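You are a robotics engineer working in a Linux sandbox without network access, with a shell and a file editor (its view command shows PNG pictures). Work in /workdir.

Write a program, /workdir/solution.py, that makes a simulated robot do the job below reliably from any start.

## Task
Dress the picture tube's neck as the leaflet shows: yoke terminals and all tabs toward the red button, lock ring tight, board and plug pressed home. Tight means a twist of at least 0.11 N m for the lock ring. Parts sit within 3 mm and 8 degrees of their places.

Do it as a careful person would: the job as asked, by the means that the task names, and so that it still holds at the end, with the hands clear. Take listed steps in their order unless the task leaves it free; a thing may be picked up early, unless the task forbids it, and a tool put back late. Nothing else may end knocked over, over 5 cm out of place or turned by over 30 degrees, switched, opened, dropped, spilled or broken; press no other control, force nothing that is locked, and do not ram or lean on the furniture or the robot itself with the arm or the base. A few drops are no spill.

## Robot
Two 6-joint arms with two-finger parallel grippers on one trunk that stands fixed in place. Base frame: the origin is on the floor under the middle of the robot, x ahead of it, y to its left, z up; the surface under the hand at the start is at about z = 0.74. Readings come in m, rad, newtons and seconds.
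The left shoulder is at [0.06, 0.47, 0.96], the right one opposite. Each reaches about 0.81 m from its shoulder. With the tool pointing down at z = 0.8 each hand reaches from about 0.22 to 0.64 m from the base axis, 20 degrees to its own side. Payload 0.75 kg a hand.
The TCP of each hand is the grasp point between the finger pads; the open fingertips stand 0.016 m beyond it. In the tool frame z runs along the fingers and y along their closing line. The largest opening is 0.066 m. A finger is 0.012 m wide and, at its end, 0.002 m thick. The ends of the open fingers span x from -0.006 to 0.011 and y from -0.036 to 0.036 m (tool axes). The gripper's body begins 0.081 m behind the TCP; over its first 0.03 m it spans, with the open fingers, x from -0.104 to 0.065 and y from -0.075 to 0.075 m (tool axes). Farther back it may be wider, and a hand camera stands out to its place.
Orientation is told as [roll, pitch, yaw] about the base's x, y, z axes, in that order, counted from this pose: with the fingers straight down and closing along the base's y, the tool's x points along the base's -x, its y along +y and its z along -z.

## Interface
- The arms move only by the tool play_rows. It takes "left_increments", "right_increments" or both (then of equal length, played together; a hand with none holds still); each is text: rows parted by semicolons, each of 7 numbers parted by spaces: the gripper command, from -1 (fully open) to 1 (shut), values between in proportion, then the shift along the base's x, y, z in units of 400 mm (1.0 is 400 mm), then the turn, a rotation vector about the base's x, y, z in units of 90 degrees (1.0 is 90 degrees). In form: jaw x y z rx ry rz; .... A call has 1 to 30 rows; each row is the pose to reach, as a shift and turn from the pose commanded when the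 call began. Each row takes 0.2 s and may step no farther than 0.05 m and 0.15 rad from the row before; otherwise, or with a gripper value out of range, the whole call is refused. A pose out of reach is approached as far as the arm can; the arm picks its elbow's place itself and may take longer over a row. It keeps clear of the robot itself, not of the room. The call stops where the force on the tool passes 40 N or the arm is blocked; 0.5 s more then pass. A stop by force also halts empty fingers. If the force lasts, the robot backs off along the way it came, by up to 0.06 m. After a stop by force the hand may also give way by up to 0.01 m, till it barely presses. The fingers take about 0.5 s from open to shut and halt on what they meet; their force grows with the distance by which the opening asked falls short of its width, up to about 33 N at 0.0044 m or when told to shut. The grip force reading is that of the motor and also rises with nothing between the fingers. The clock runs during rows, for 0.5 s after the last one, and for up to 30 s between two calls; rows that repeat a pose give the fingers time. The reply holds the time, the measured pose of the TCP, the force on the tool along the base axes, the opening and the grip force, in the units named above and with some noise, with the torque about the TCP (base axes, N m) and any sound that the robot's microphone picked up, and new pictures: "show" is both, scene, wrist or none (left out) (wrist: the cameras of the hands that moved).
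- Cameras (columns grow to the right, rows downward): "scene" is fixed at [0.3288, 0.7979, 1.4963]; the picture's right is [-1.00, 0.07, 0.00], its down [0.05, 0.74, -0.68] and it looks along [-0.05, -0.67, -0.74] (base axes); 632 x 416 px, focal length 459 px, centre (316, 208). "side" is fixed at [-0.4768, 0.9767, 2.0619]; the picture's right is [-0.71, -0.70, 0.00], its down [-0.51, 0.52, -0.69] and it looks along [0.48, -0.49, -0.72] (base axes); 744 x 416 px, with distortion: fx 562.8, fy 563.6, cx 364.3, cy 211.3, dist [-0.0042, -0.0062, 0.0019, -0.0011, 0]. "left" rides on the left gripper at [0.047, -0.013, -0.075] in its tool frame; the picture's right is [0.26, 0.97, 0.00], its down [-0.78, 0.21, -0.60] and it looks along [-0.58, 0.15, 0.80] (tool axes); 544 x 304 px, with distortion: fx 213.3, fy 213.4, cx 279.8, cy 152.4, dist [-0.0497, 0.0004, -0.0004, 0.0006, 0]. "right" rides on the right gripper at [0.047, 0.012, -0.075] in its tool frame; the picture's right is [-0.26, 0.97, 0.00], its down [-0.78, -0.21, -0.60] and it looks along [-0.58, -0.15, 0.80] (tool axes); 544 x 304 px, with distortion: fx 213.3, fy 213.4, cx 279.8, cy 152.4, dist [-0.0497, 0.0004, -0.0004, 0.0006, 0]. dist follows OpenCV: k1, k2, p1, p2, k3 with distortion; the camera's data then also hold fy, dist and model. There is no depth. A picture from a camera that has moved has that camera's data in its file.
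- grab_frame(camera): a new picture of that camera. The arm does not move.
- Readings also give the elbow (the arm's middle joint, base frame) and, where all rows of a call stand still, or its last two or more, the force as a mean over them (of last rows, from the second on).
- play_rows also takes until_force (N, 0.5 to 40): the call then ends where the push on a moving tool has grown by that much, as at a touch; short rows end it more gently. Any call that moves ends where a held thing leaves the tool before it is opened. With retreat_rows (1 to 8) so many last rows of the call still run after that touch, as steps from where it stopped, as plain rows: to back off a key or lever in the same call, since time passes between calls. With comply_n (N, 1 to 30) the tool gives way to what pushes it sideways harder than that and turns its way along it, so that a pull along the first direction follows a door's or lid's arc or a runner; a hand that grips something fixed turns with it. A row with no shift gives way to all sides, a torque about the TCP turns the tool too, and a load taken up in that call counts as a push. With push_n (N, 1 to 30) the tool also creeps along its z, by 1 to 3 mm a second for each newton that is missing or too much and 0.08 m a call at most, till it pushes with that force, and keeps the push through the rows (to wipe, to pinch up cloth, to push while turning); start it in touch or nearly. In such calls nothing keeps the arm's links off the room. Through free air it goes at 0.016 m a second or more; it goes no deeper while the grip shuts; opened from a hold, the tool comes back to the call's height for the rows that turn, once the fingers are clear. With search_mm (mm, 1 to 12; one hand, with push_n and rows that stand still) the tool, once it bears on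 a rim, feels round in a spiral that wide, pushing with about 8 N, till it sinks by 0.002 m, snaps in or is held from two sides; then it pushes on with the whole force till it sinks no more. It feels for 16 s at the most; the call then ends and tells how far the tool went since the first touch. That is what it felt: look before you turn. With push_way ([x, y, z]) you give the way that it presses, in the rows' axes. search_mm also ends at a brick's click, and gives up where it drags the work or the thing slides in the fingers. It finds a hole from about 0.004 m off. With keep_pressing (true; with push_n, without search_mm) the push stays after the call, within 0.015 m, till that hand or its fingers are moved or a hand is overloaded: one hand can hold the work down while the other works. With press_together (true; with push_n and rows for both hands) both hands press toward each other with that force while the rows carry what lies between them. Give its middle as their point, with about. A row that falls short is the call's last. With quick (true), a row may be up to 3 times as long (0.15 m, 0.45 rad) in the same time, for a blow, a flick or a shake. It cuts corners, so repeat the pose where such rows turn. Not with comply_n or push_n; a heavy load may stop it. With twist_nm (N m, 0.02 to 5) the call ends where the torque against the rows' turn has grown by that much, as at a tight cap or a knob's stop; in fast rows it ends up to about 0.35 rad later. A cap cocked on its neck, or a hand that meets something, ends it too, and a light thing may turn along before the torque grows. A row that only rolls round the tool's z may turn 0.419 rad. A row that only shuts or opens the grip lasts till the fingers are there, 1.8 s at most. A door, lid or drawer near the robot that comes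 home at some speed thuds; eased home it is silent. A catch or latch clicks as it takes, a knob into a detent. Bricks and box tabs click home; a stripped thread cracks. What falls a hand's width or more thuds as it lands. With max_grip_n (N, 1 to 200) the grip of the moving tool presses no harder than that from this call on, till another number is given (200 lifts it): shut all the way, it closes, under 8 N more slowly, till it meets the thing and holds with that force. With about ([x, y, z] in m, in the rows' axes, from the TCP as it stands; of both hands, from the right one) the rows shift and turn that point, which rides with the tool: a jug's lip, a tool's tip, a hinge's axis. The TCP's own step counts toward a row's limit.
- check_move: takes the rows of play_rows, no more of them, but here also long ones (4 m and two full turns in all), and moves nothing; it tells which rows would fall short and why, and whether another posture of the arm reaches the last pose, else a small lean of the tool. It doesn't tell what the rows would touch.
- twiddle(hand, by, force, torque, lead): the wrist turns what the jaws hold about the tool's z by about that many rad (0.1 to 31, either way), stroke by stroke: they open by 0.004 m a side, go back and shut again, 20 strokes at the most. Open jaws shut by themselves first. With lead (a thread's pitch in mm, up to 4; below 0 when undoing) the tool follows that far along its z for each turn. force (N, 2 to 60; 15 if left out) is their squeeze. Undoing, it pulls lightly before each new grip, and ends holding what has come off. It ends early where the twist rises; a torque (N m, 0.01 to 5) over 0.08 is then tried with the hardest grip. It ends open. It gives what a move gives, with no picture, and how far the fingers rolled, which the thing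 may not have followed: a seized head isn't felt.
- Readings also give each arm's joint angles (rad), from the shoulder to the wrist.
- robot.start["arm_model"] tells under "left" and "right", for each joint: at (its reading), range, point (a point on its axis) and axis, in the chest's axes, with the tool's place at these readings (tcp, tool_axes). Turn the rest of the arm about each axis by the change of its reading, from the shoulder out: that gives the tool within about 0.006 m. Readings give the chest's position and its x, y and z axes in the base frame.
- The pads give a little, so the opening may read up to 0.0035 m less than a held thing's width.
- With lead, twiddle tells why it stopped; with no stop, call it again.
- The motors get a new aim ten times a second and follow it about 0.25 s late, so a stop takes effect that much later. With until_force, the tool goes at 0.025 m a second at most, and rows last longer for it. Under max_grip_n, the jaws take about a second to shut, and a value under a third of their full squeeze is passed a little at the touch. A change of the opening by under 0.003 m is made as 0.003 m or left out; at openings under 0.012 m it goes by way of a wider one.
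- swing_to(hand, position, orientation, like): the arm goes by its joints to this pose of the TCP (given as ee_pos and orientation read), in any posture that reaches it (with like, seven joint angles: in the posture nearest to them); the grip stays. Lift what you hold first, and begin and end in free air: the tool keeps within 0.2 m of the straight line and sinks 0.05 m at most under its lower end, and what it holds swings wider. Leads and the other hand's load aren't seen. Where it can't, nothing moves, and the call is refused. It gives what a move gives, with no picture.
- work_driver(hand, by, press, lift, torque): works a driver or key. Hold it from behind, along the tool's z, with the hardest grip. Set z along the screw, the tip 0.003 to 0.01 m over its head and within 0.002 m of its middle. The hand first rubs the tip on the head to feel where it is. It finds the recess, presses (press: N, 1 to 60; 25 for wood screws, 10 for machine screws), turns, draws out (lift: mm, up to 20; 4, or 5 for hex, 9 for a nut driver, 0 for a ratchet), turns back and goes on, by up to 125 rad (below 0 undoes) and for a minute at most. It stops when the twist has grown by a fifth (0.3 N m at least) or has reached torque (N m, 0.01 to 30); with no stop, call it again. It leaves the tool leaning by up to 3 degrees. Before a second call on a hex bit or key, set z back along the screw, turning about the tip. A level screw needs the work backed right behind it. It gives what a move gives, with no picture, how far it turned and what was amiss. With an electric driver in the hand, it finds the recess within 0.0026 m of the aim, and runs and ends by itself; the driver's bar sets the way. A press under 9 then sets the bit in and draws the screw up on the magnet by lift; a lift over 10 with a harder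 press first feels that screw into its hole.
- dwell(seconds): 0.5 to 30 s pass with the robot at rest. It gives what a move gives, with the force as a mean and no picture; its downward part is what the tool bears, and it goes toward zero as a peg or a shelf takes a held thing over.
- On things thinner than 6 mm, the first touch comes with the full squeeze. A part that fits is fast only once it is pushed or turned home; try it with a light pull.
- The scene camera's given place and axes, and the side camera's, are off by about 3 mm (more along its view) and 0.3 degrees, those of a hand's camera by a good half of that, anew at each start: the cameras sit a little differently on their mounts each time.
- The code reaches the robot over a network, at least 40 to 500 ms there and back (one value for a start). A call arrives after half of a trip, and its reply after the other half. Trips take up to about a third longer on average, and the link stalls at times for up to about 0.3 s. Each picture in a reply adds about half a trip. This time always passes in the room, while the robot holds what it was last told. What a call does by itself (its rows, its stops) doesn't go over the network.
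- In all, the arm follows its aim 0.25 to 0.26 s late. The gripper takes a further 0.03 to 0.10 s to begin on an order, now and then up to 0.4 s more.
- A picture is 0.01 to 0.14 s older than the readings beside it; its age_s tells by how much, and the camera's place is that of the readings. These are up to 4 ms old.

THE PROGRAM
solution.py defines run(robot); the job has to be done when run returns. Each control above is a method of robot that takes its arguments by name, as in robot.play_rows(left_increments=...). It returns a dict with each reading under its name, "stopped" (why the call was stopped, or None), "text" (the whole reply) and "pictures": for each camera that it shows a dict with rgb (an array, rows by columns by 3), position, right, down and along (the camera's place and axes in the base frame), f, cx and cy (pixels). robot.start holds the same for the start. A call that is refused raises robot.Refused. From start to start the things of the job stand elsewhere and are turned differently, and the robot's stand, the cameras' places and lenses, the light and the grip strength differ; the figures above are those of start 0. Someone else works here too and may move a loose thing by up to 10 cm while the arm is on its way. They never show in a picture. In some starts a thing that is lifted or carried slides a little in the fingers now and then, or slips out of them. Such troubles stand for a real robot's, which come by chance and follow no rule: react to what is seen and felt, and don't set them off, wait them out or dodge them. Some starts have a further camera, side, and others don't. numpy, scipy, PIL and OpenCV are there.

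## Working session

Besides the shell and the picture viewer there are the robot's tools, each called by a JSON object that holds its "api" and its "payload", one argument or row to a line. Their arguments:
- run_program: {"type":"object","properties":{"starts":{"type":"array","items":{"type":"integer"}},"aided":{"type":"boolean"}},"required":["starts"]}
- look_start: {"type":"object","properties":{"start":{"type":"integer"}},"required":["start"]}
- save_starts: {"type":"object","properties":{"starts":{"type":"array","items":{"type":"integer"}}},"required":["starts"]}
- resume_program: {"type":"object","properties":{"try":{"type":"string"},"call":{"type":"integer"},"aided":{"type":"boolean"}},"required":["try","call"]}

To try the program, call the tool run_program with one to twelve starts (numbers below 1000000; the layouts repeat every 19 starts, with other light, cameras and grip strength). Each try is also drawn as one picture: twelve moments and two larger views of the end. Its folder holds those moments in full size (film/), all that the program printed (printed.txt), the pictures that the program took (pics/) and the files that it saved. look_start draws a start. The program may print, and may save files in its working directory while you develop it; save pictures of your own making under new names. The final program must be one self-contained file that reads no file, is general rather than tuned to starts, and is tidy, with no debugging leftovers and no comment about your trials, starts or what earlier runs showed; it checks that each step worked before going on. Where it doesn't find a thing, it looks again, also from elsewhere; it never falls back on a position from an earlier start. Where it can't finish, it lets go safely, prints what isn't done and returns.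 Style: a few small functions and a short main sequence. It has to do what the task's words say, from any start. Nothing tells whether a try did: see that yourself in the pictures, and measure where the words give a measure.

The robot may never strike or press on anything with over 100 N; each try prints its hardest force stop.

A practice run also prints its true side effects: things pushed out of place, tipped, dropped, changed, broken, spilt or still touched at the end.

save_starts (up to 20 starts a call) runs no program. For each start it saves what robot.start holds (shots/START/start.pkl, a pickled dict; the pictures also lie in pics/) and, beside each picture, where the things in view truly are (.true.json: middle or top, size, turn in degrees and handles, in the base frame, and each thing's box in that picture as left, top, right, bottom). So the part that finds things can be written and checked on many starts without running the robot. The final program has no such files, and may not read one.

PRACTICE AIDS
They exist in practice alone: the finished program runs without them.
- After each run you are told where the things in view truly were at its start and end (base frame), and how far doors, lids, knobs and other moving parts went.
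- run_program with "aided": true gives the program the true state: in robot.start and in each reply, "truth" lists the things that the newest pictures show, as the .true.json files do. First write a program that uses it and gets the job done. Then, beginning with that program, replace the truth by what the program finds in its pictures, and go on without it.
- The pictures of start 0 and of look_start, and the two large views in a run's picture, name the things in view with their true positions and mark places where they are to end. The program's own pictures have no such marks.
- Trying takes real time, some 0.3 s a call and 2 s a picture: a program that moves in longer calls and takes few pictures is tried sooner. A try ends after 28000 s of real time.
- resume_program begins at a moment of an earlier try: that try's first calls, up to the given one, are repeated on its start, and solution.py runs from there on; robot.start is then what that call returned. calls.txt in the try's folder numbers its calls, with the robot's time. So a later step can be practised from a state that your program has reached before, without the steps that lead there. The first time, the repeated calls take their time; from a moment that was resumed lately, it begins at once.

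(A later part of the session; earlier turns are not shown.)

```bash
cd /workdir && cat src/70_finish.py dev/rec.py dev/r2.py; cat tools/tr.py tools/pic.py tools/lib.py tools/ed.py tools/build.sh
```

```text
# ---------------------------------------------------------------- screwing down and pressing home

PRESS = 15  # newtons on the lock ring; the yoke then turns along only at about twice the twist that is asked for
WIDE = 0.054


def plumb(bench, point, height):
    """The tool pose with a point of it on the neck's axis: fingers straight down, camera on the button's side."""
    return bench.tube.pose @ frame((height - bench.tube.pose[2, 3]) * Z, hand_axes(np.pi)) @ frame(-point)


def come_down(bench, point, height, opening):
    """Bring the better placed hand down the neck's axis. Tells which it is and its pose there."""
    over = plumb(bench, point, bench.top + 25 * MM)
    arm = min(bench.arms, key=lambda arm: (awkwardness(arm, arm.joints_for(over)), length(arm.shoulder - spot(over))))
    arm.open_to(opening)
    travel(bench, arm, arm.joints_for(over))
    for level in (bench.top + 8 * MM, height):
        shift = bench.stack_shift(glance(bench, arm))
        arm.settle(goal := shifted(plumb(bench, point, level), shift))
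    return arm, goal


def stroke(arm, place, angle, newtons, **options):
    """Grip the lock ring and turn it clockwise, pressing on it. Tells whether the turn went all the way."""
    arm.roll(-arm.side * angle / 2)
    arm.settle(arm.tool_at(np.append(arm.near(place)[:5], arm.q[5])))
    arm.open_to(0)
    if abs(arm.width - 0.041) > 3 * MM:
        arm.open_to(WIDE)
        raise Trouble("the fingers did not close on the lock ring")
    path = np.linspace(arm.q, arm.q + arm.side * angle * np.eye(6)[5], 3 + int(abs(angle) / 0.13))
    arm.play([arm.pressing(path[0], newtons)] * 3)
    done = arm.play([arm.pressing(q, newtons) for q in (*path, path[-1])], **options)
    print("   stroke %.0f" % (angle / DEG), done, "rolled %.0f" % (arm.side * (arm.q[5] - path[0, 5]) / DEG), arm.reply[arm.name + "_force"], arm.reply[arm.name + "_ft_torque"], arm.width, "tip %.1f" % (spot(arm.pose @ frame(FINGERTIP))[2] * 1e3))  # dev
    arm.play([arm.aims(arm.q, 0)] * 2)
    arm.open_to(WIDE)
    return done


def tab_angles(bench):
    """How far the terminals and each tab stand clockwise from the red button."""
    return np.array([wrap(heading(bench.tube.pose) - heading(mark.pose)) for mark in bench.stack
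                     if mark.name in ("yoke", *MAGNETS)])


def follow_tabs(bench, arm, place):
    """Find the uppermost tab and tell how far it has gone clockwise. All under it is taken to have gone along."""
    top, angles = bench.stack[-2], np.arange(-180, 180) * DEG
    for side in (0, 2.1, -2.1):
        arm.roll(wrap(arm.joints_for(place @ upright(0 * Z, side + tab_angles(bench)[-1]))[5]))
        view = arm.look()
        points = apply(inverse(view.pose) @ top.pose, turn(Z, angles) @ (np.array([29, 0, 3]) * MM))
        rgb, seen = view.sample(view.project(points)[None])
        scores = ndimage.uniform_filter1d((likeness(rgb, "yellow") * seen)[0], 21, mode="wrap")
        pose = top.pose @ upright(0 * Z, angles[scores.argmax()])
        if scores.max() > 0.6 and (sighting := bench.measure(view, top.name, pose, bench.scenery(view, top), True)):
            angle = wrap(heading(view.pose @ sighting.pose) - heading(top.pose))
            print("   tabs", side, round(scores.max(), 2), angles[scores.argmax()] / DEG, round(angle / DEG, 1), round(sighting.share, 2))  # dev
            for mark in bench.stack[2:]:
                mark.reset(mark.pose @ upright(0 * Z, angle))
            return -angle
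    raise Trouble("the tabs are not to be seen")


def screw_down(bench, arm, place):
    """Turn the lock ring till it is so tight that it takes the tabs along, against the friction of the press."""
    free = True
    for _ in range(24):
        free = stroke(arm, place, 2.9, PRESS, twist_nm=0.15) if free else stroke(arm, place, 16 * DEG, PRESS)
        if follow_tabs(bench, arm, place) > 7 * DEG:
            return
    raise Trouble("the lock ring does not get tight")


def true_up(bench, arm, place):
    """Turn the locked parts back with no press, then forward to the button in a last tightening stroke."""
    def error():
        return (tab_angles(bench).max() + tab_angles(bench).min()) / 2

    for _ in range(12):
        if error() > -7 * DEG:
            stroke(arm, place, max(-error() - 13 * DEG, -2.9), 0)
            follow_tabs(bench, arm, place)
        else:
            stroke(arm, place, min(2 * DEG - error(), 2.9), PRESS)
            if follow_tabs(bench, arm, place) > 4 * DEG and abs(error()) < 1.6 * DEG:
                return
    raise Trouble("the tabs do not come to the red button")


def tighten(bench, mark):
    """Screw the lock ring tight and leave the terminals and tabs toward the red button."""
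    seat = bench.stack[-2].expected[2, 3] + bench.stack[-2].shape.height
    for attempt in range(3):
        arm, place = come_down(bench, FINGERTIP * Z, seat + 5.5 * MM, WIDE)
        if attempt == 0:
            screw_down(bench, arm, place)
        true_up(bench, arm, place)
        mark.reset(frame([*mark.pose[:2, 3], seat], mark.pose[:3, :3]))
        withdraw(bench, arm)
        for side in (-0.5, 0.5):
            inspect(bench, spot(bench.tube.pose) + 0.13 * Z, 0.15, heading(bench.tube.pose) + side, 30 * DEG, wholly=True)
        print("   tight", (mark.pose[2, 3] - seat) * 1e3, tab_angles(bench) / DEG, [len(m.sightings) for m in bench.stack])  # dev
        if abs(tab_angles(bench).max() + tab_angles(bench).min()) < 4 * DEG:
            break
    if mark.pose[2, 3] > seat + 2 * MM:
        raise Trouble("the lock ring is tight before it is down")


def press_home(bench, mark):
    """Press the board or the plug down with shut fingertips till it snaps in."""
    arm, _ = come_down(bench, FINGERTIP, bench.top + 1.5 * MM, 0)
    arm.snapped = False
    press(arm, 44)
    mark.home = arm.snapped
    mark.reset(seat_for(bench, mark.name) @ upright(0 * Z, heading(mark.pose) - heading(bench.tube.pose)))
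    withdraw(bench, arm)
    for side in () if mark.home else (-0.7, 0.7, 1.6):
        inspect(bench, mark.middle, 0.14, heading(bench.tube.pose) + side, 25 * DEG)
    if not mark.home and not (mark.sightings and mark.pose[2, 3] < mark.expected[2, 3] + 0.8 * MM):
        raise Trouble(f"the {mark.name} does not go home")


# ---------------------------------------------------------------- the job

FINISH = {"lock ring": tighten, "board": press_home, "plug": press_home}


def recover(bench):
    """Get the hands into free air. A part that has slipped out over the neck may have dropped to its seat."""
    for arm in bench.arms:
        name, place = arm.held, arm.pose @ arm.grip
        if arm.width < 3 * MM:
            arm.held = None
        if bench.tube and clearance(bench, arm, arm.q, arm.width) < 12 * MM:
            withdraw(bench, arm)
        if name and not arm.held:
            bench.last_seen = np.append(place[:2, 3], MAT)
            if bench.on_neck(place):
                seat = shifted(seat_for(bench, name), STANDS_PROUD.get(name, 0) * Z)
                confirm(bench, bench.add(bench.stack, name, seat, SEATED))


def place_part(bench, name):
    """Get a part of this kind to its seat, from wherever it is now."""
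    arm = next((arm for arm in bench.arms if arm.held), None) or fetch(bench, name)
    try:
        thread_on(bench, arm)
    except BadGrip:
        put_down(bench, arm, free_places(bench, name))
        raise


def fit_part(bench, index):
    """Fit the part with this place in the order. After a setback, take stock and try again."""
    name = ORDER[index]
    for bench.setbacks in range(10):
        try:
            recover(bench)
            if len(bench.stack) < index + 2:
                place_part(bench, name)
            if name in FINISH and not bench.stack[-1].home:
                FINISH[name](bench, bench.stack[-1])
            return
        except Trouble as trouble:
            print(f"Setback: {trouble}.")
    raise Trouble(f"the {name} could not be fitted")


def stand_clear(bench):
    """Lay down what the hands still hold, and take them away."""
    for step in (recover, lay_down_all, park):
        try:
            step(bench)
        except Trouble as trouble:
            print(f"While standing clear: {trouble}.")


def lay_down_all(bench):
    for arm in bench.arms:
        if arm.held:
            put_down(bench, arm, free_places(bench, arm.held))


def run(robot):
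    bench, fitted = Bench(robot), 0
    try:
        survey(bench)
        for fitted in range(len(ORDER)):
            fit_part(bench, fitted)
        print("The neck is dressed.")
    except (Trouble, Lost) as trouble:
        print(f"Stopped: {trouble}. Not done: {', '.join(ORDER[fitted:])}.")
    stand_clear(bench)

import pickle,time,os,sys
np.set_printoptions(precision=2,suppress=True,linewidth=200)
LIMIT=3000; CALLS=1500
class Overtime(Exception): pass
class Recorder:
    def __init__(s,robot):
        s.t0=time.time(); s.n0=0
        s.robot=robot; s.start=robot.start; s.Refused=robot.Refused; s.f=open('rec.pkl','wb'); s.n=-1; s.truth={}; s.keep('start',{},robot.start)
    def keep(s,name,k,r):
        s.n+=1; s.last=r
        if not isinstance(r,Exception):
            r=dict(r); r['pictures']={c:{**p,'rgb':cv2.imencode('.png',p['rgb'])[1]} for c,p in r.get('pictures',{}).items()}
        pickle.dump((name,k,r if isinstance(r,dict) else str(r)),s.f); s.f.flush()
    def __getattr__(s,name):
        def call(**k):
            if time.time()-s.t0>LIMIT or s.n-s.n0>CALLS: raise Overtime()
            t=time.time()
            try: r=getattr(s.robot,name)(**k); r['wall']=time.time()-t
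            except s.Refused as e: s.keep(name,k,e); print('REFUSED',name,e); raise
            s.keep(name,k,r)
            if r.get('stopped'): print(f'  [{s.n}] STOP',name,r['stopped'])
            for l in r['text'].split('\n'):
                if not l.startswith(('left_','right_','left joints allow','right joints allow','clock','chest','stops so far')) and l.strip() and name!='grab_frame' and l not in str(r.get('stopped')): print(f'  [{s.n}] text:',l[:300])
            return r
        return call

def _globals(): return {id(v):k for k,v in globals().items() if isinstance(v,(type,np.ndarray,Shape))}
def checkpoint(bench,label):
    G=_globals(); rec=bench.robot
    class P(pickle.Pickler):
        def persistent_id(s,o): return '*robot' if o is rec else G.get(id(o))
    with open(f'cp_{rec.n}.pkl','wb') as f: P(f).dump(bench)
    print(f'== checkpoint {rec.n} {label} cpu {time.process_time():.0f}')
def restore(path,robot):
    class U(pickle.Unpickler):
        def persistent_load(s,k): return robot if k=='*robot' else globals()[k]
    return U(open(path,'rb')).load()
def begin(robot):
    """fresh bench, or the one of the checkpoint named in dev/resume.txt"""
    robot=Recorder(robot)
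    if robot.start['clock']<1: return Bench(robot),False
    d,n=open('/workdir/dev/resume.txt').read().split(); robot.n=robot.n0=int(n); open('first.txt','w').write(n); open('from.txt','w').write(d)
    return restore(f'/workdir/runs/{d}/cp_{n}.pkl',robot),True
VERBOSE=True

CENTRE={'cushion':(0,3),'yoke':(2.5,43),'spacer':(0,1.5),'lock ring':(0,6),'board':(0,12.5),'plug':(0,4),'tube':(0,93)}
def true_near(T,name,pose):
    x,z=CENTRE.get(name,(5.5,2)); p=spot(pose@frame((x*MM,0,z*MM)))
    key={'yoke':'yoke','spacer':'spacer','cushion':'cushion','lock ring':'lock','board':'neck board','plug':'plug','tube':'picture tube'}.get(name,'magnet')
    T=[t for t in T if key in t['name']]
    return (p,min(T,key=lambda t:length(np.array(t['centre'])-p))) if T else (p,None)
def log_bias(bench,view):
    T=bench.robot.last.get('truth'); T=T['things'] if isinstance(T,dict) else T; arm=view.arm
    if not T or not arm.held or length(spot(arm.pose)-spot(bench.tube.pose)-.17*Z)>.06: return
    p0,t0=true_near(T,'tube',bench.tube.pose); p,t=true_near(T,arm.held,arm.pose@arm.grip)
    if t and t0:
        e=(p-p0-bench.stack_shift(view))-(np.array(t['centre'])-t0['centre']); y=unit(arm.pose[:3,1]*[1,1,0]); u=np.cross(y,Z)
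        print(bench.robot.n,arm.held.replace(' ','_'),arm.name,*('%.2f'%(v*1e3) for v in (e@u,e@y,e[2])),t['tilt'],'%.1f'%(slant(arm.pose@arm.grip)/DEG),'%.0f'%(180-slant(arm.pose)/DEG),file=open('bias.txt','a'))
_observe=Bench.observe
def _logged(bench,view,*a):
    r=_observe(bench,view,*a)
    if isinstance(bench.robot,Recorder): log_bias(bench,view)
    return r
Bench.observe=_logged

import builtins
def print(*a,**k):
    if 'file' in k: return builtins.print(*a,**k)
    with open('log.txt','a') as f: builtins.print(*a,file=f)
    if a and isinstance(a[0],str) and a[0].startswith(('Setback','Stopped','The neck','While','end')): builtins.print(*a)

def truth_of(bench,keys):
    T=bench.robot.last.get('truth') or []; T=T['things'] if isinstance(T,dict) else T
    return [(t['name'][:4],t['centre'],t['yaw'],t['tilt']) for t in T if any(k in t['name'] for k in keys)]
def run(robot):
    global VERBOSE; VERBOSE=False
    bench,resumed=begin(robot); fitted=0
    try:
        if not resumed:
            survey(bench)
            print('survey cpu %.0f'%time.process_time(),bench.missing(),spot(bench.tube.pose)*1e3)
        for fitted in range(getattr(bench,'index',0),len(ORDER)):
            bench.index=fitted; checkpoint(bench,ORDER[fitted]); fit_part(bench,fitted)
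        print("The neck is dressed.")
    except (Trouble,Lost) as trouble:
        print(f"Stopped: {trouble}. Not done: {', '.join(ORDER[fitted:])}.")
    except Overtime: print('end: overtime at',ORDER[fitted],bench.robot.n); return
    stand_clear(bench)
    print('end cpu %.0f clock %.0f calls %d wall %.0f'%(time.process_time(),bench.arms[0].reply['clock'],bench.robot.n,time.time()-bench.robot.t0))
"""tr.py run first last key...: truth of things at each picture"""
from lib import *
d,a,b=sys.argv[1],int(sys.argv[2]),int(sys.argv[3]); K=sys.argv[4:]
first=int(open(f'/workdir/runs/{d}/first.txt').read()) if os.path.exists(f'/workdir/runs/{d}/first.txt') else 0
for i,(n,k,r) in enumerate(records(d),first):
    if a<=i<=b:
        if isinstance(r,str): print(i,n,'REFUSED',r); continue
        T=r.get('truth') or []; T=T['things'] if isinstance(T,dict) else T
        arm='left' if 'left' in str(k.get('hand',''))+str(k.get('camera',''))+' '.join(k) else 'right'
        rows=k.get(arm+'_increments','').count(';')+1
        print(i,n[:5],arm[0],rows if n=='play_rows' else '',r.get(arm+'_ee_pos'),r.get(arm+'_force'),r.get(arm+'_gripper_width'),[(t['name'][:4],t['centre'],t['yaw'],t['tilt']) for t in T if any(x in t['name'] for x in K)],r.get('stopped') or '',r.get('heard') or '')
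"""pic.py run cols scale [l,t,r,b] call...: the pictures of these calls (or a-b), turned by 180 degrees"""
from lib import *
a=sys.argv[1:]; d=a[0]; cols=int(a[1]); s=float(a[2]); a=a[3:]; crop=None
if ',' in a[0]: crop=list(map(int,a[0].split(','))); a=a[1:]
want=[i for x in a for i in (range(int(x.split('-')[0]),int(x.split('-')[1])+1) if '-' in x else [int(x)])]
first=int(open(f'/workdir/runs/{d}/first.txt').read()) if os.path.exists(f'/workdir/runs/{d}/first.txt') else 0
ims=[]
for i,(n,k,r) in enumerate(records(d),first):
    if i in want and not isinstance(r,str):
        for c,p in decoded(r)['pictures'].items():
            im=p['rgb'] if c in('scene','side') else p['rgb'][::-1,::-1]
            im=cv2.resize(im,(544,304))
            if crop: im=im[crop[1]:crop[3],crop[0]:crop[2]]
            im=(255*(im/255)**.75).astype(np.uint8)
            ims.append(label(cv2.resize(im,None,fx=s,fy=s,interpolation=cv2.INTER_CUBIC),f'{i} {c}'))
sheet(ims,cols)
import sys,pickle,json,glob,time,os
os.environ['OMP_NUM_THREADS']=os.environ['OPENBLAS_NUM_THREADS']='1'
for _f in sorted(glob.glob('/workdir/src/*.py')): exec(compile(open(_f).read(),_f,'exec'))
from PIL import Image
cv2.setNumThreads(1)
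np.set_printoptions(precision=2,suppress=True,linewidth=220)
def truth(s):
    d={}
    for f in glob.glob(f'/workdir/shots/{s%19}/pics/*.true.json'):
        for t in json.load(open(f))['things']: d[t['name'],tuple(t['centre'])]=t
    return list(d.values())
RINGS={(-.09,.16):'cushion',(-.09,.24):'red ring',(-.09,.315):'blue ring',(-.005,.315):'spacer',(-.09,-.16):'spacer',(-.09,-.235):'blue ring',(-.09,-.31):'yellow ring',(-.005,-.235):'yellow ring',(-.005,-.31):'red ring'}
def true_poses(s):
    T=truth(s); g=lambda n:[t for t in T if t['name']==n][0]
    tb=np.array(g('picture tube')['centre']); out=[('tube',upright([*tb[:2],MAT],np.pi))]
    for k,n in RINGS.items(): out.append((n,upright([*(tb[:2]+k),.756],0 if k in((-.09,.24),(-.09,-.31)) else np.pi)))
    for n,m in(('lock ring','lock ring'),('board','neck board'),('yoke','deflection yoke')):
        t=g(m); P=upright([*t['centre'][:2],MAT],(t['yaw']-90)*DEG)
        out.append((n,P@frame([-.0025,0,0]) if n=='yoke' else P))
    return out
def overlay(view,items,size=300,zoom=None):
    """items: (shape, pose in camera, others); crop round the first"""
    c=view.project(apply(items[0][1],items[0][0].points)); lo,hi=c.min(0),c.max(0); mid=(lo+hi)/2; half=zoom or max((hi-lo).max()*.62,14); k=size/2/half
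    M=np.array([[-k,0,size/2+k*mid[0]],[0,-k,size/2+k*mid[1]]])
    im=(255*np.clip(view.image[...,:3]/235,0,1)**.75)*(0.55+.45*view.image[...,3:])+(1-view.image[...,3:])*[0,0,40]
    im=cv2.warpAffine(im.astype(np.uint8),M,(size,size),flags=cv2.INTER_CUBIC)
    for shape,pose,others in items:
        pts,_,_,px,n,a,b=expected_edges(view,shape,pose,others)
        if len(pts)==0: continue
        sh,ok=find_edges(view,px,n,a,b,2)
        for p,q,o in zip(px,px+n*sh[:,None],ok):
            cv2.circle(im,tuple((M@[*p,1]*4).astype(int)),4,(0,255,255) if o else (255,0,255),-1,cv2.LINE_AA,2)
            if o: cv2.line(im,tuple((M@[*p,1]*4).astype(int)),tuple((M@[*q,1]*4).astype(int)),(255,255,0),1,cv2.LINE_AA,2)
    return im
def label(im,text):
    for i,t in enumerate(text.split('\n')): cv2.putText(im,t,(2,12+13*i),0,.42,(0,255,0),1,cv2.LINE_AA)
    return im
def sheet(ims,cols=5,name='/workdir/v/a.png'):
    ims=list(ims)+[ims[0]*0]*(-len(ims)%cols)
    Image.fromarray(np.vstack([np.hstack(ims[i:i+cols]) for i in range(0,len(ims),cols)])).save(name)
def records(d):
    out=[]
    with open(f'/workdir/runs/{d}/rec.pkl','rb') as f:
        while True:
            try: n,k,r=pickle.load(f)
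            except (EOFError,pickle.UnpicklingError): return out
            out.append((n,k,r))
def decoded(r): return {**r,'pictures':{c:{**p,'rgb':cv2.imdecode(p['rgb'],1)} for c,p in r['pictures'].items()}}
class Replay:
    class Refused(Exception): pass
    class End(Exception): pass
    def __init__(s,d): s.R=records(d); s.start=decoded(s.R[0][2]); s.n=0
    def __getattr__(s,name):
        def call(**k):
            s.n+=1
            if s.n>=len(s.R) or s.R[s.n][0]!=name: raise s.End(f'call {s.n} {name}')
            if isinstance(s.R[s.n][2],str): raise s.Refused(s.R[s.n][2])
            return decoded(s.R[s.n][2])
        return call
def compare(bench,s):
    TP=true_poses(s); t=[x for x in truth(s) if 'plug' in x['name']][0]; TP.append(('plug',upright(t['centre'],t['yaw']*DEG)))
    shift=spot(bench.tube.pose)-spot(TP[0][1]) if bench.tube else 0*Z; print(' tube shift',shift*1e3,'missing',bench.missing()); 
    T=bench.tube.pose@inverse(TP[0][1]) if bench.tube else np.eye(4)
    for m in bench.loose+bench.stack:
        P=min([T@P for n,P in TP if n==m.name],key=lambda P:length(spot(P)-spot(m.pose)))
        if m.name=='plug': o=np.r_[(spot(m.pose@frame(4*MM*Z))-spot(P))*1e3,slant(m.pose)/DEG-t['tilt'],m.pose[2,1]/DEG,wrap(np.arctan2(m.pose[1,1],m.pose[0,1])-t['yaw']*DEG,np.pi)/DEG]
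        else: o=offset(P,m.pose)*[1e3,1e3,1e3,57,57,57]; o[5]=wrap(o[5],m.shape.period*57.3) if m.shape.period else 0
        if length(o[:3])>1.5 or length(o[3:])>3 or len(m.sightings)<2 or os.environ.get('ALL'): print(f'   {m.name:12s} n={len(m.sightings)}',o.round(1),'flat' if m.spread is FLAT else 'loose')
exec(open('/workdir/dev/rec.py').read())
def replay_from(d,n):
    """bench of checkpoint n, with a robot that replays what followed"""
    r=Replay(d); first=int(open(f'/workdir/runs/{d}/first.txt').read()) if os.path.exists(f'/workdir/runs/{d}/first.txt') else 0
    r.n=n-first; src=d
    if n==first and first: src=open(f'/workdir/runs/{d}/from.txt').read()
    return restore(f'/workdir/runs/{src}/cp_{n}.pkl',r)
np.set_printoptions(precision=2,suppress=True,linewidth=220)
def edit(name,*pairs):
    p=f'/workdir/src/{name}.py'; s=open(p).read()
    for a,b in pairs:
        if isinstance(a,tuple):
            i=s.index(a[0]); j=s.index(a[1],i) if a[1] else len(s); s=s[:i]+b+s[j:]
        else:
            assert a in s,a; s=s.replace(a,b)
    open(p,'w').write(s)
#!/bin/bash
# build.sh [extra files]: solution.py = src/*.py + extras
cd /workdir; cat src/*.py "$@" > solution.py; python3 -m py_compile solution.py && wc -l solution.py
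```

```bash
cd /workdir && grep -v "^   \(mark\|miss\|width\|down\)" runs/047_start0/log.txt | cut -c1-220 | head -60
```

```text
   found yoke 0.65 [476.24 370.45 748.  ] 119.99999999999802
   found holder 0.74 [ 512.27 -124.21  748.  ] 1.7564134452584867e-15
   found spacer 0.58 [425.93 465.64 756.  ] 1.073030627671811e-14
   found spacer 0.57 [340.47  -8.72 756.  ] 5.143613060212029e-16
   found cushion 0.56 [340.82 311.29 756.  ] 1.9680325651442903e-14
   found lock ring 0.54 [441.38  11.13 748.  ] -2.608082243551042e-15
   found plug 0.42 [ 392.84 -137.62  754.  ] -139.9769708012283
   found board 0.47 [508.64 -30.58 748.  ] 2.0105022905856639e-16
   turned plug 0.52 179.9999999999427
   examined plug [ 378.57 -150.76  753.53] slant 89 [np.float64(0.8), np.float64(0.84), np.float64(0.97)]
survey cpu 60 [] [429.78 148.11 748.04]
== checkpoint 65 cushion cpu 60
cushion left cost 0.82 lean 40 True [ 0.38  0.71  1.72  0.22  1.39 -2.93] cpu 63 99.9
   cushion [0.12] [ 2.88  1.44  0.    0.   -0.   -0.  ]
Setback: the cushion is not seen in the fingers.
   cushion [0.] [ 0. -0.  0. -0. -0. -0.]
  [93] STOP play_rows stopped in row 3 (left hand): the force on the tool passed its limit at 40 N (the readings are from after the stop); the commanded pose is now the measured one
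Setback: the left arm was stopped: stopped in row 3 (left hand): the force on the tool passed its limit at 40 N (the readings are from after the stop); the commanded pose is now the measured one.
   cushion [0.] [ 0.  0.  0. -0. -0.  0.]
   examined cushion [348.04 303.94 756.65] slant 0 [np.float64(0.71), np.float64(0.78), np.float64(0.65)]
Setback: the cushion is not seen in the fingers.
   examined cushion [348.18 303.9  756.56] slant 0 [np.float64(0.64), np.float64(0.81), np.float64(0.69)]
cushion left cost 0.68 lean 40 True [ 0.93  0.52  2.15 -0.91  0.92  2.52] cpu 206 381.0
   cushion [0.67] [ 0.    1.41  0.   -0.   -0.   -0.  ]
   cushion [0.56] [-1.41  4.22  0.    0.    0.    0.  ]
   cushion [0.55] [-1.41  4.22  0.    0.   -0.    0.  ]
   shoulder 61 0.0
== checkpoint 159 yoke cpu 212
yoke left cost 0.00 lean 8 True [ 0.29  0.38  1.87 -0.15  0.79  0.71] cpu 212 445.8
   grip [0.92] 1 0.92 [ 0.27 -0.28 -0.72 -0.26 -0.76 -0.64] 0.0288
   grip [0.94 0.91] 2 0.91 [ 0. -0. -0.  0. -0.  0.] 0.0288
   grip [0.92 0.91] 2 0.91 [ 0. -0. -0.  0. -0.  0.] 0.0288
   entered [ 0.27  0.58 -7.83 -0.22  0.05 -0.22] share 0.86 tipped 0.3 [1.8, -3.2, -2.8]
   seated [ 0.49 -0.1   0.67] tilt 1.0 spin 0.4 [0.89 0.83]
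== checkpoint 192 red ring cpu 215
red ring left cost 0.00 lean 8 True [ 0.23  0.33  2.28  0.13  0.64 -2.55] cpu 216 511.5
   grip [0.97] 1 0.97 [ 0.51 -0.25 -1.15  1.65  0.7   0.76] 0.0437
   grip [0.83 0.82] 2 0.82 [ 0.  0.  0. -0.  0.  0.] 0.0434
   entered [ 0.02  1.55 -6.69  1.06 -0.84 -0.19] share 0.94 tipped 1.2 [-3.7, 3.7, -2.4]
   seated [ 0.16 -0.58 -0.63] tilt 0.4 spin 2.2 [0.87 0.91]
== checkpoint 224 red ring cpu 219
   direct inf ferry 1.0009876543209875 72 225.590245779
red ring right cost 1.00 lean 8 True [ 0.75  0.69  1.55 -0.16  0.9   1.44] cpu 226 151.4
   grip [0.94] 1 0.94 [ 1.22 -0.03 -0.89  0.64  0.42  0.33] 0.0434
   examined red ring [269.01  45.48 747.94] slant 0 [np.float64(0.99), np.float64(0.98), np.float64(0.99)]
red ring left cost 0.00 lean 8 True [ 1.07  0.73  1.5   0.13  0.99 -2.2 ] cpu 238 586.4
   grip [0.88] 1 0.88 [ 0.51 -0.12 -1.33  0.1   0.31 -0.15] 0.0434
   grip [0.85 0.86] 2 0.86 [-0.  0.  0. -0.  0.  0.] 0.0434
   entered [-0.49  0.92 -8.21 -0.05  0.42 -0.2 ] share 0.89 tipped 0.4 [-2.0, 1.6, -1.6]
   seated [ 0.17 -0.47  0.61] tilt 0.0 spin 0.5 [0.92 0.94]
== checkpoint 289 spacer cpu 243
spacer left cost 0.00 lean 8 True [ 0.05  0.49  1.97 -0.11  0.82  2.7 ] cpu 243 709.1
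   grip [0.87] 1 0.87 [-0.82  0.   -0.47  1.86 -0.07 -1.62] 0.0396
   grip [0.73 0.71] 2 0.71 [ 0.  0.  0. -0.  0.  0.] 0.0396
   grip [0.77 0.72] 2 0.72 [ 0.  0.  0. -0.  0.  0.] 0.0396
   entered [-1.54  1.33 -7.    1.92  3.25 -0.  ] share 0.5 tipped 3.6 [3.0, -2.6, -0.7]
   seated [0. 0. 0.] tilt 0.2 spin 0.0 []
   seated [-0.11  0.28  0.44] tilt 1.2 spin 0.0 [0.55]
== checkpoint 334 blue ring cpu 248
blue ring left cost 0.00 lean 8 True [-0.02  0.31  2.31  0.08  0.65 -2.77] cpu 248 788.0
```

```bash
cd /workdir/tools && python3 tr.py 047_start0 65 100 cushion | cut -c1-230
```

```text
65 grab_ r  None None None [('rubb', [0.335, 0.31, 0.759], -90.0, 0)]  
66 play_ l 3 [0.2942, 0.4942, 1.1083] [1.0, 0.5, 0.1] 0.066 [('rubb', [0.335, 0.31, 0.759], -90.0, 0)]  
67 swing r  [0.3963, -0.1485, 0.8704] [-0.4, -0.2, -3.4] 0.066 [('rubb', [0.335, 0.31, 0.759], -90.0, 0)]  
68 swing r  [0.2964, -0.4936, 1.1087] [4.7, 0.4, 3.4] 0.066 [('rubb', [0.335, 0.31, 0.759], -90.0, 0)]  
69 swing l  [0.3982, 0.3012, 0.9108] [-7.0, 3.1, -0.5] 0.066 [('rubb', [0.335, 0.31, 0.759], -90.0, 0)]  
70 swing l  [0.3692, 0.3121, 0.8022] [-2.4, 1.8, 1.4] 0.066 [('rubb', [0.335, 0.31, 0.759], -90.0, 0)]  
71 grab_ l  None None None [('rubb', [0.335, 0.31, 0.759], -90.0, 0)]  
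72 play_ l 6 [0.3535, 0.3126, 0.7837] [-0.8, 0.3, -0.6] 0.066 [('rubb', [0.335, 0.31, 0.759], -90.0, 0)]  
73 play_ l 4 [0.3513, 0.3119, 0.783] [-2.1, 1.9, -0.8] 0.066 [('rubb', [0.335, 0.31, 0.759], -90.0, 0)]  
74 grab_ l  None None None [('rubb', [0.335, 0.31, 0.759], -90.0, 0)]  
75 play_ l 5 [0.3391, 0.3124, 0.7676] [1.1, -0.8, -1.3] 0.066 [('rubb', [0.335, 0.31, 0.759], -90.0, 0)]  
76 play_ l 3 [0.3393, 0.3126, 0.768] [0.0, -0.7, -0.3] 0.0482 [('rubb', [0.335, 0.31, 0.759], -90.0, 0)]  
77 play_ l 12 [0.3587, 0.3114, 0.805] [2.6, -0.9, -2.1] 0.048 [('rubb', [0.341, 0.309, 0.759], -90.0, 0)]  
78 grab_ l  None None None [('rubb', [0.341, 0.309, 0.759], -90.0, 0)]  
79 swing l  [0.3896, 0.2992, 0.9851] [4.3, -0.8, -1.3] 0.048 [('rubb', [0.341, 0.309, 0.759], -90.0, 0)]  
80 swing l  [0.4202, 0.149, 1.0123] [-0.1, 1.5, 0.3] 0.048 [('rubb', [0.341, 0.309, 0.759], -90.0, 0)]  
81 swing l  [0.421, 0.1487, 0.9722] [0.1, -0.4, 3.2] 0.048 [('rubb', [0.341, 0.309, 0.759], -90.0, 0)]  
82 play_ l 4 [0.4206, 0.149, 0.9655] [-1.8, 2.7, -0.5] 0.048 [('rubb', [0.341, 0.309, 0.759], -90.0, 0)]  
83 play_ l 4 [0.4215, 0.1482, 0.9659] [-2.3, 3.0, -0.9] 0.048 [('rubb', [0.341, 0.309, 0.759], -90.0, 0)]  
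84 grab_ l  None None None [('rubb', [0.341, 0.309, 0.759], -90.0, 0)]  
85 swing l  [0.3686, 0.2195, 1.2214] [1.5, -5.0, 2.7] 0.048 [('rubb', [0.341, 0.309, 0.759], -90.0, 0)]  
86 swing l  [0.3988, 0.231, 1.3628] [-1.1, 0.8, -3.0] 0.048 [('rubb', [0.341, 0.309, 0.759], -90.0, 0)]  
87 swing l  [0.3339, 0.3048, 0.8116] [-0.4, -0.6, 2.5] 0.048 [('rubb', [0.341, 0.309, 0.759], -90.0, 0)]  
88 grab_ l  None None None [('rubb', [0.341, 0.309, 0.759], -90.0, 0)]  
89 play_ l 7 [0.3332, 0.3045, 0.7802] [-6.5, 1.5, 12.3] 0.0482 [('rubb', [0.341, 0.309, 0.759], -90.0, 0)]  
90 play_ l 4 [0.3337, 0.3044, 0.7803] [-7.7, 3.9, 19.3] 0.0485 [('rubb', [0.341, 0.309, 0.759], -90.0, 0)]  
91 play_ l 4 [0.3339, 0.3042, 0.7803] [-6.9, 3.2, 22.2] 0.0485 [('rubb', [0.342, 0.309, 0.759], -90.0, 0)]  
92 play_ l 4 [0.3342, 0.304, 0.7803] [-5.6, 4.9, 22.2] 0.0485 [('rubb', [0.342, 0.309, 0.759], -90.0, 0)]  
93 play_ l 4 [0.3342, 0.3038, 0.7803] [-2.9, 1.6, 2.0] 0.0482 [('rubb', [0.342, 0.309, 0.759], -90.0, 1)] stopped in row 3 (left hand): the force on the tool passed its limit at 40 N (the readings are from after the stop); the com
94 play_ l 12 [0.3172, 0.3021, 0.8206] [1.7, 0.3, 3.2] 0.048 [('rubb', [0.342, 0.308, 0.759], -90.0, 0)]  
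95 swing l  [0.3875, 0.2025, 1.3491] [1.0, -0.7, -3.8] 0.048 [('rubb', [0.342, 0.308, 0.759], -90.0, 0)]  
96 swing l  [0.3563, 0.0491, 1.1855] [-4.1, 3.7, -2.3] 0.048 [('rubb', [0.342, 0.308, 0.759], -90.0, 0)]  
97 swing l  [0.4178, 0.1545, 1.0256] [-3.8, 7.0, -1.1] 0.048 [('rubb', [0.342, 0.308, 0.759], -90.0, 0)]  
98 swing l  [0.4207, 0.1491, 0.9583] [-0.2, -0.4, 2.4] 0.048 [('rubb', [0.342, 0.308, 0.759], -90.0, 0)]  
99 play_ l 4 [0.4185, 0.1487, 0.9534] [-0.2, -0.2, -0.5] 0.048 [('rubb', [0.342, 0.308, 0.759], -90.0, 0)]  
100 play_ l 5 [0.42, 0.148, 0.9568] [3.6, -4.7, 1.1] 0.048 [('rubb', [0.342, 0.308, 0.759], -90.0, 0)]  
```

```bash
cd /workdir/tools && python3 pic.py 047_start0 3 1 71 74 78 84 88 && grep -h "cushion \|^cushion\|shoulder" ../runs/04[4-7]_*/log.txt | grep -v "found\|examined\|checkpoint" | cut -c1-150
```

```text
cushion left cost 0.97 lean 40 True [ 0.28  0.63  1.9   0.72  1.17 -2.54] cpu 53 85.2
   cushion [0.56] [-0.  0. -0. -0. -0. -0.]
   cushion [0.43] [ 6.73  6.73  0.   -0.    0.   -0.  ]
   shoulder 61 0.0
cushion left cost 0.68 lean 40 True [ 0.06  0.49  2.23  0.56  1.01 -2.8 ] cpu 55 86.0
   cushion [0.57] [ 1.33 -1.33  0.   -0.   -0.    0.  ]
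   cushion [0.34] [ 7.99 -2.66  0.   -0.    0.   -0.  ]
   shoulder 62 0.048726365
cushion left cost 0.51 lean 40 True [ 0.25  0.54  2.1   0.59  1.1  -2.72] cpu 53 87.6
   cushion [0.58] [ 1.35  0.    0.    0.   -0.   -0.  ]
   cushion [0.46] [8.11 5.41 0.   0.   0.   0.  ]
   cushion [0.45] [ 8.11  5.41 -0.   -0.   -0.    0.  ]
   shoulder 61 0.0
cushion left cost 0.82 lean 40 True [ 0.38  0.71  1.72  0.22  1.39 -2.93] cpu 63 99.9
   cushion [0.12] [ 2.88  1.44  0.    0.   -0.   -0.  ]
Setback: the cushion is not seen in the fingers.
   cushion [0.] [ 0. -0.  0. -0. -0. -0.]
   cushion [0.] [ 0.  0.  0. -0. -0.  0.]
Setback: the cushion is not seen in the fingers.
cushion left cost 0.68 lean 40 True [ 0.93  0.52  2.15 -0.91  0.92  2.52] cpu 206 381.0
   cushion [0.67] [ 0.    1.41  0.   -0.   -0.   -0.  ]
   cushion [0.56] [-1.41  4.22  0.    0.    0.    0.  ]
   cushion [0.55] [-1.41  4.22  0.    0.   -0.    0.  ]
   shoulder 61 0.0
cushion left cost 3.18 lean 0 False [ 0.94  0.5   1.94 -0.04  0.72  0.94] cpu 87 171.6
   cushion [0.67] [ 0.   -1.17  0.    0.   -0.    0.  ]
   lost cushion 0.0
Setback: the cushion cannot be set down as it is held.
cushion left cost 0.57 lean 40 True [ 0.1   0.84  1.47  0.56  1.33 -2.43] cpu 102 274.3
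   cushion [0.5] [ 4.21  1.4   0.    0.   -0.    0.  ]
   cushion [0.43] [ 5.62  2.81  0.    0.    0.   -0.  ]
   shoulder 61 0.0
cushion left cost 0.87 lean 40 True [ 0.75  0.73  1.66  0.96  1.   -2.18] cpu 69 97.3
   cushion [0.43] [ 4.03  6.72  0.   -0.    0.    0.  ]
   cushion [0.47] [ 5.38  9.41  0.   -0.   -0.    0.  ]
   shoulder 61 0.0
cushion left cost 1.04 lean 40 True [ 0.96  0.5   2.23 -1.05  0.86  2.52] cpu 65 110.5
   cushion [0.63] [ 0.    2.67 -0.   -0.    0.    0.  ]
   cushion [0.64] [ 0.  0.  0. -0. -0. -0.]
   shoulder 61 0.0
cushion left cost 1.94 lean 40 True [ 0.83  0.88  1.35  0.23  1.59 -2.88] cpu 72 95.8
   cushion [0.61] [ 5.67 -1.42  0.   -0.   -0.    0.  ]
   cushion [0.33] [11.35 -5.67  0.    0.   -0.   -0.  ]
   shoulder 60 0.0
cushion left cost 0.51 lean 40 True [ 0.64  0.68  1.8   0.67  1.11 -2.48] cpu 68 104.0
   cushion [0.5] [-1.36 -1.36  0.    0.   -0.    0.  ]
   cushion [0.62] [-1.36 -1.36 -0.   -0.    0.   -0.  ]
   cushion [0.63] [ 0.   -1.36  0.   -0.   -0.   -0.  ]
   cushion [0.65] [-1.36 -1.36 -0.    0.    0.    0.  ]
   shoulder 61 0.0
```

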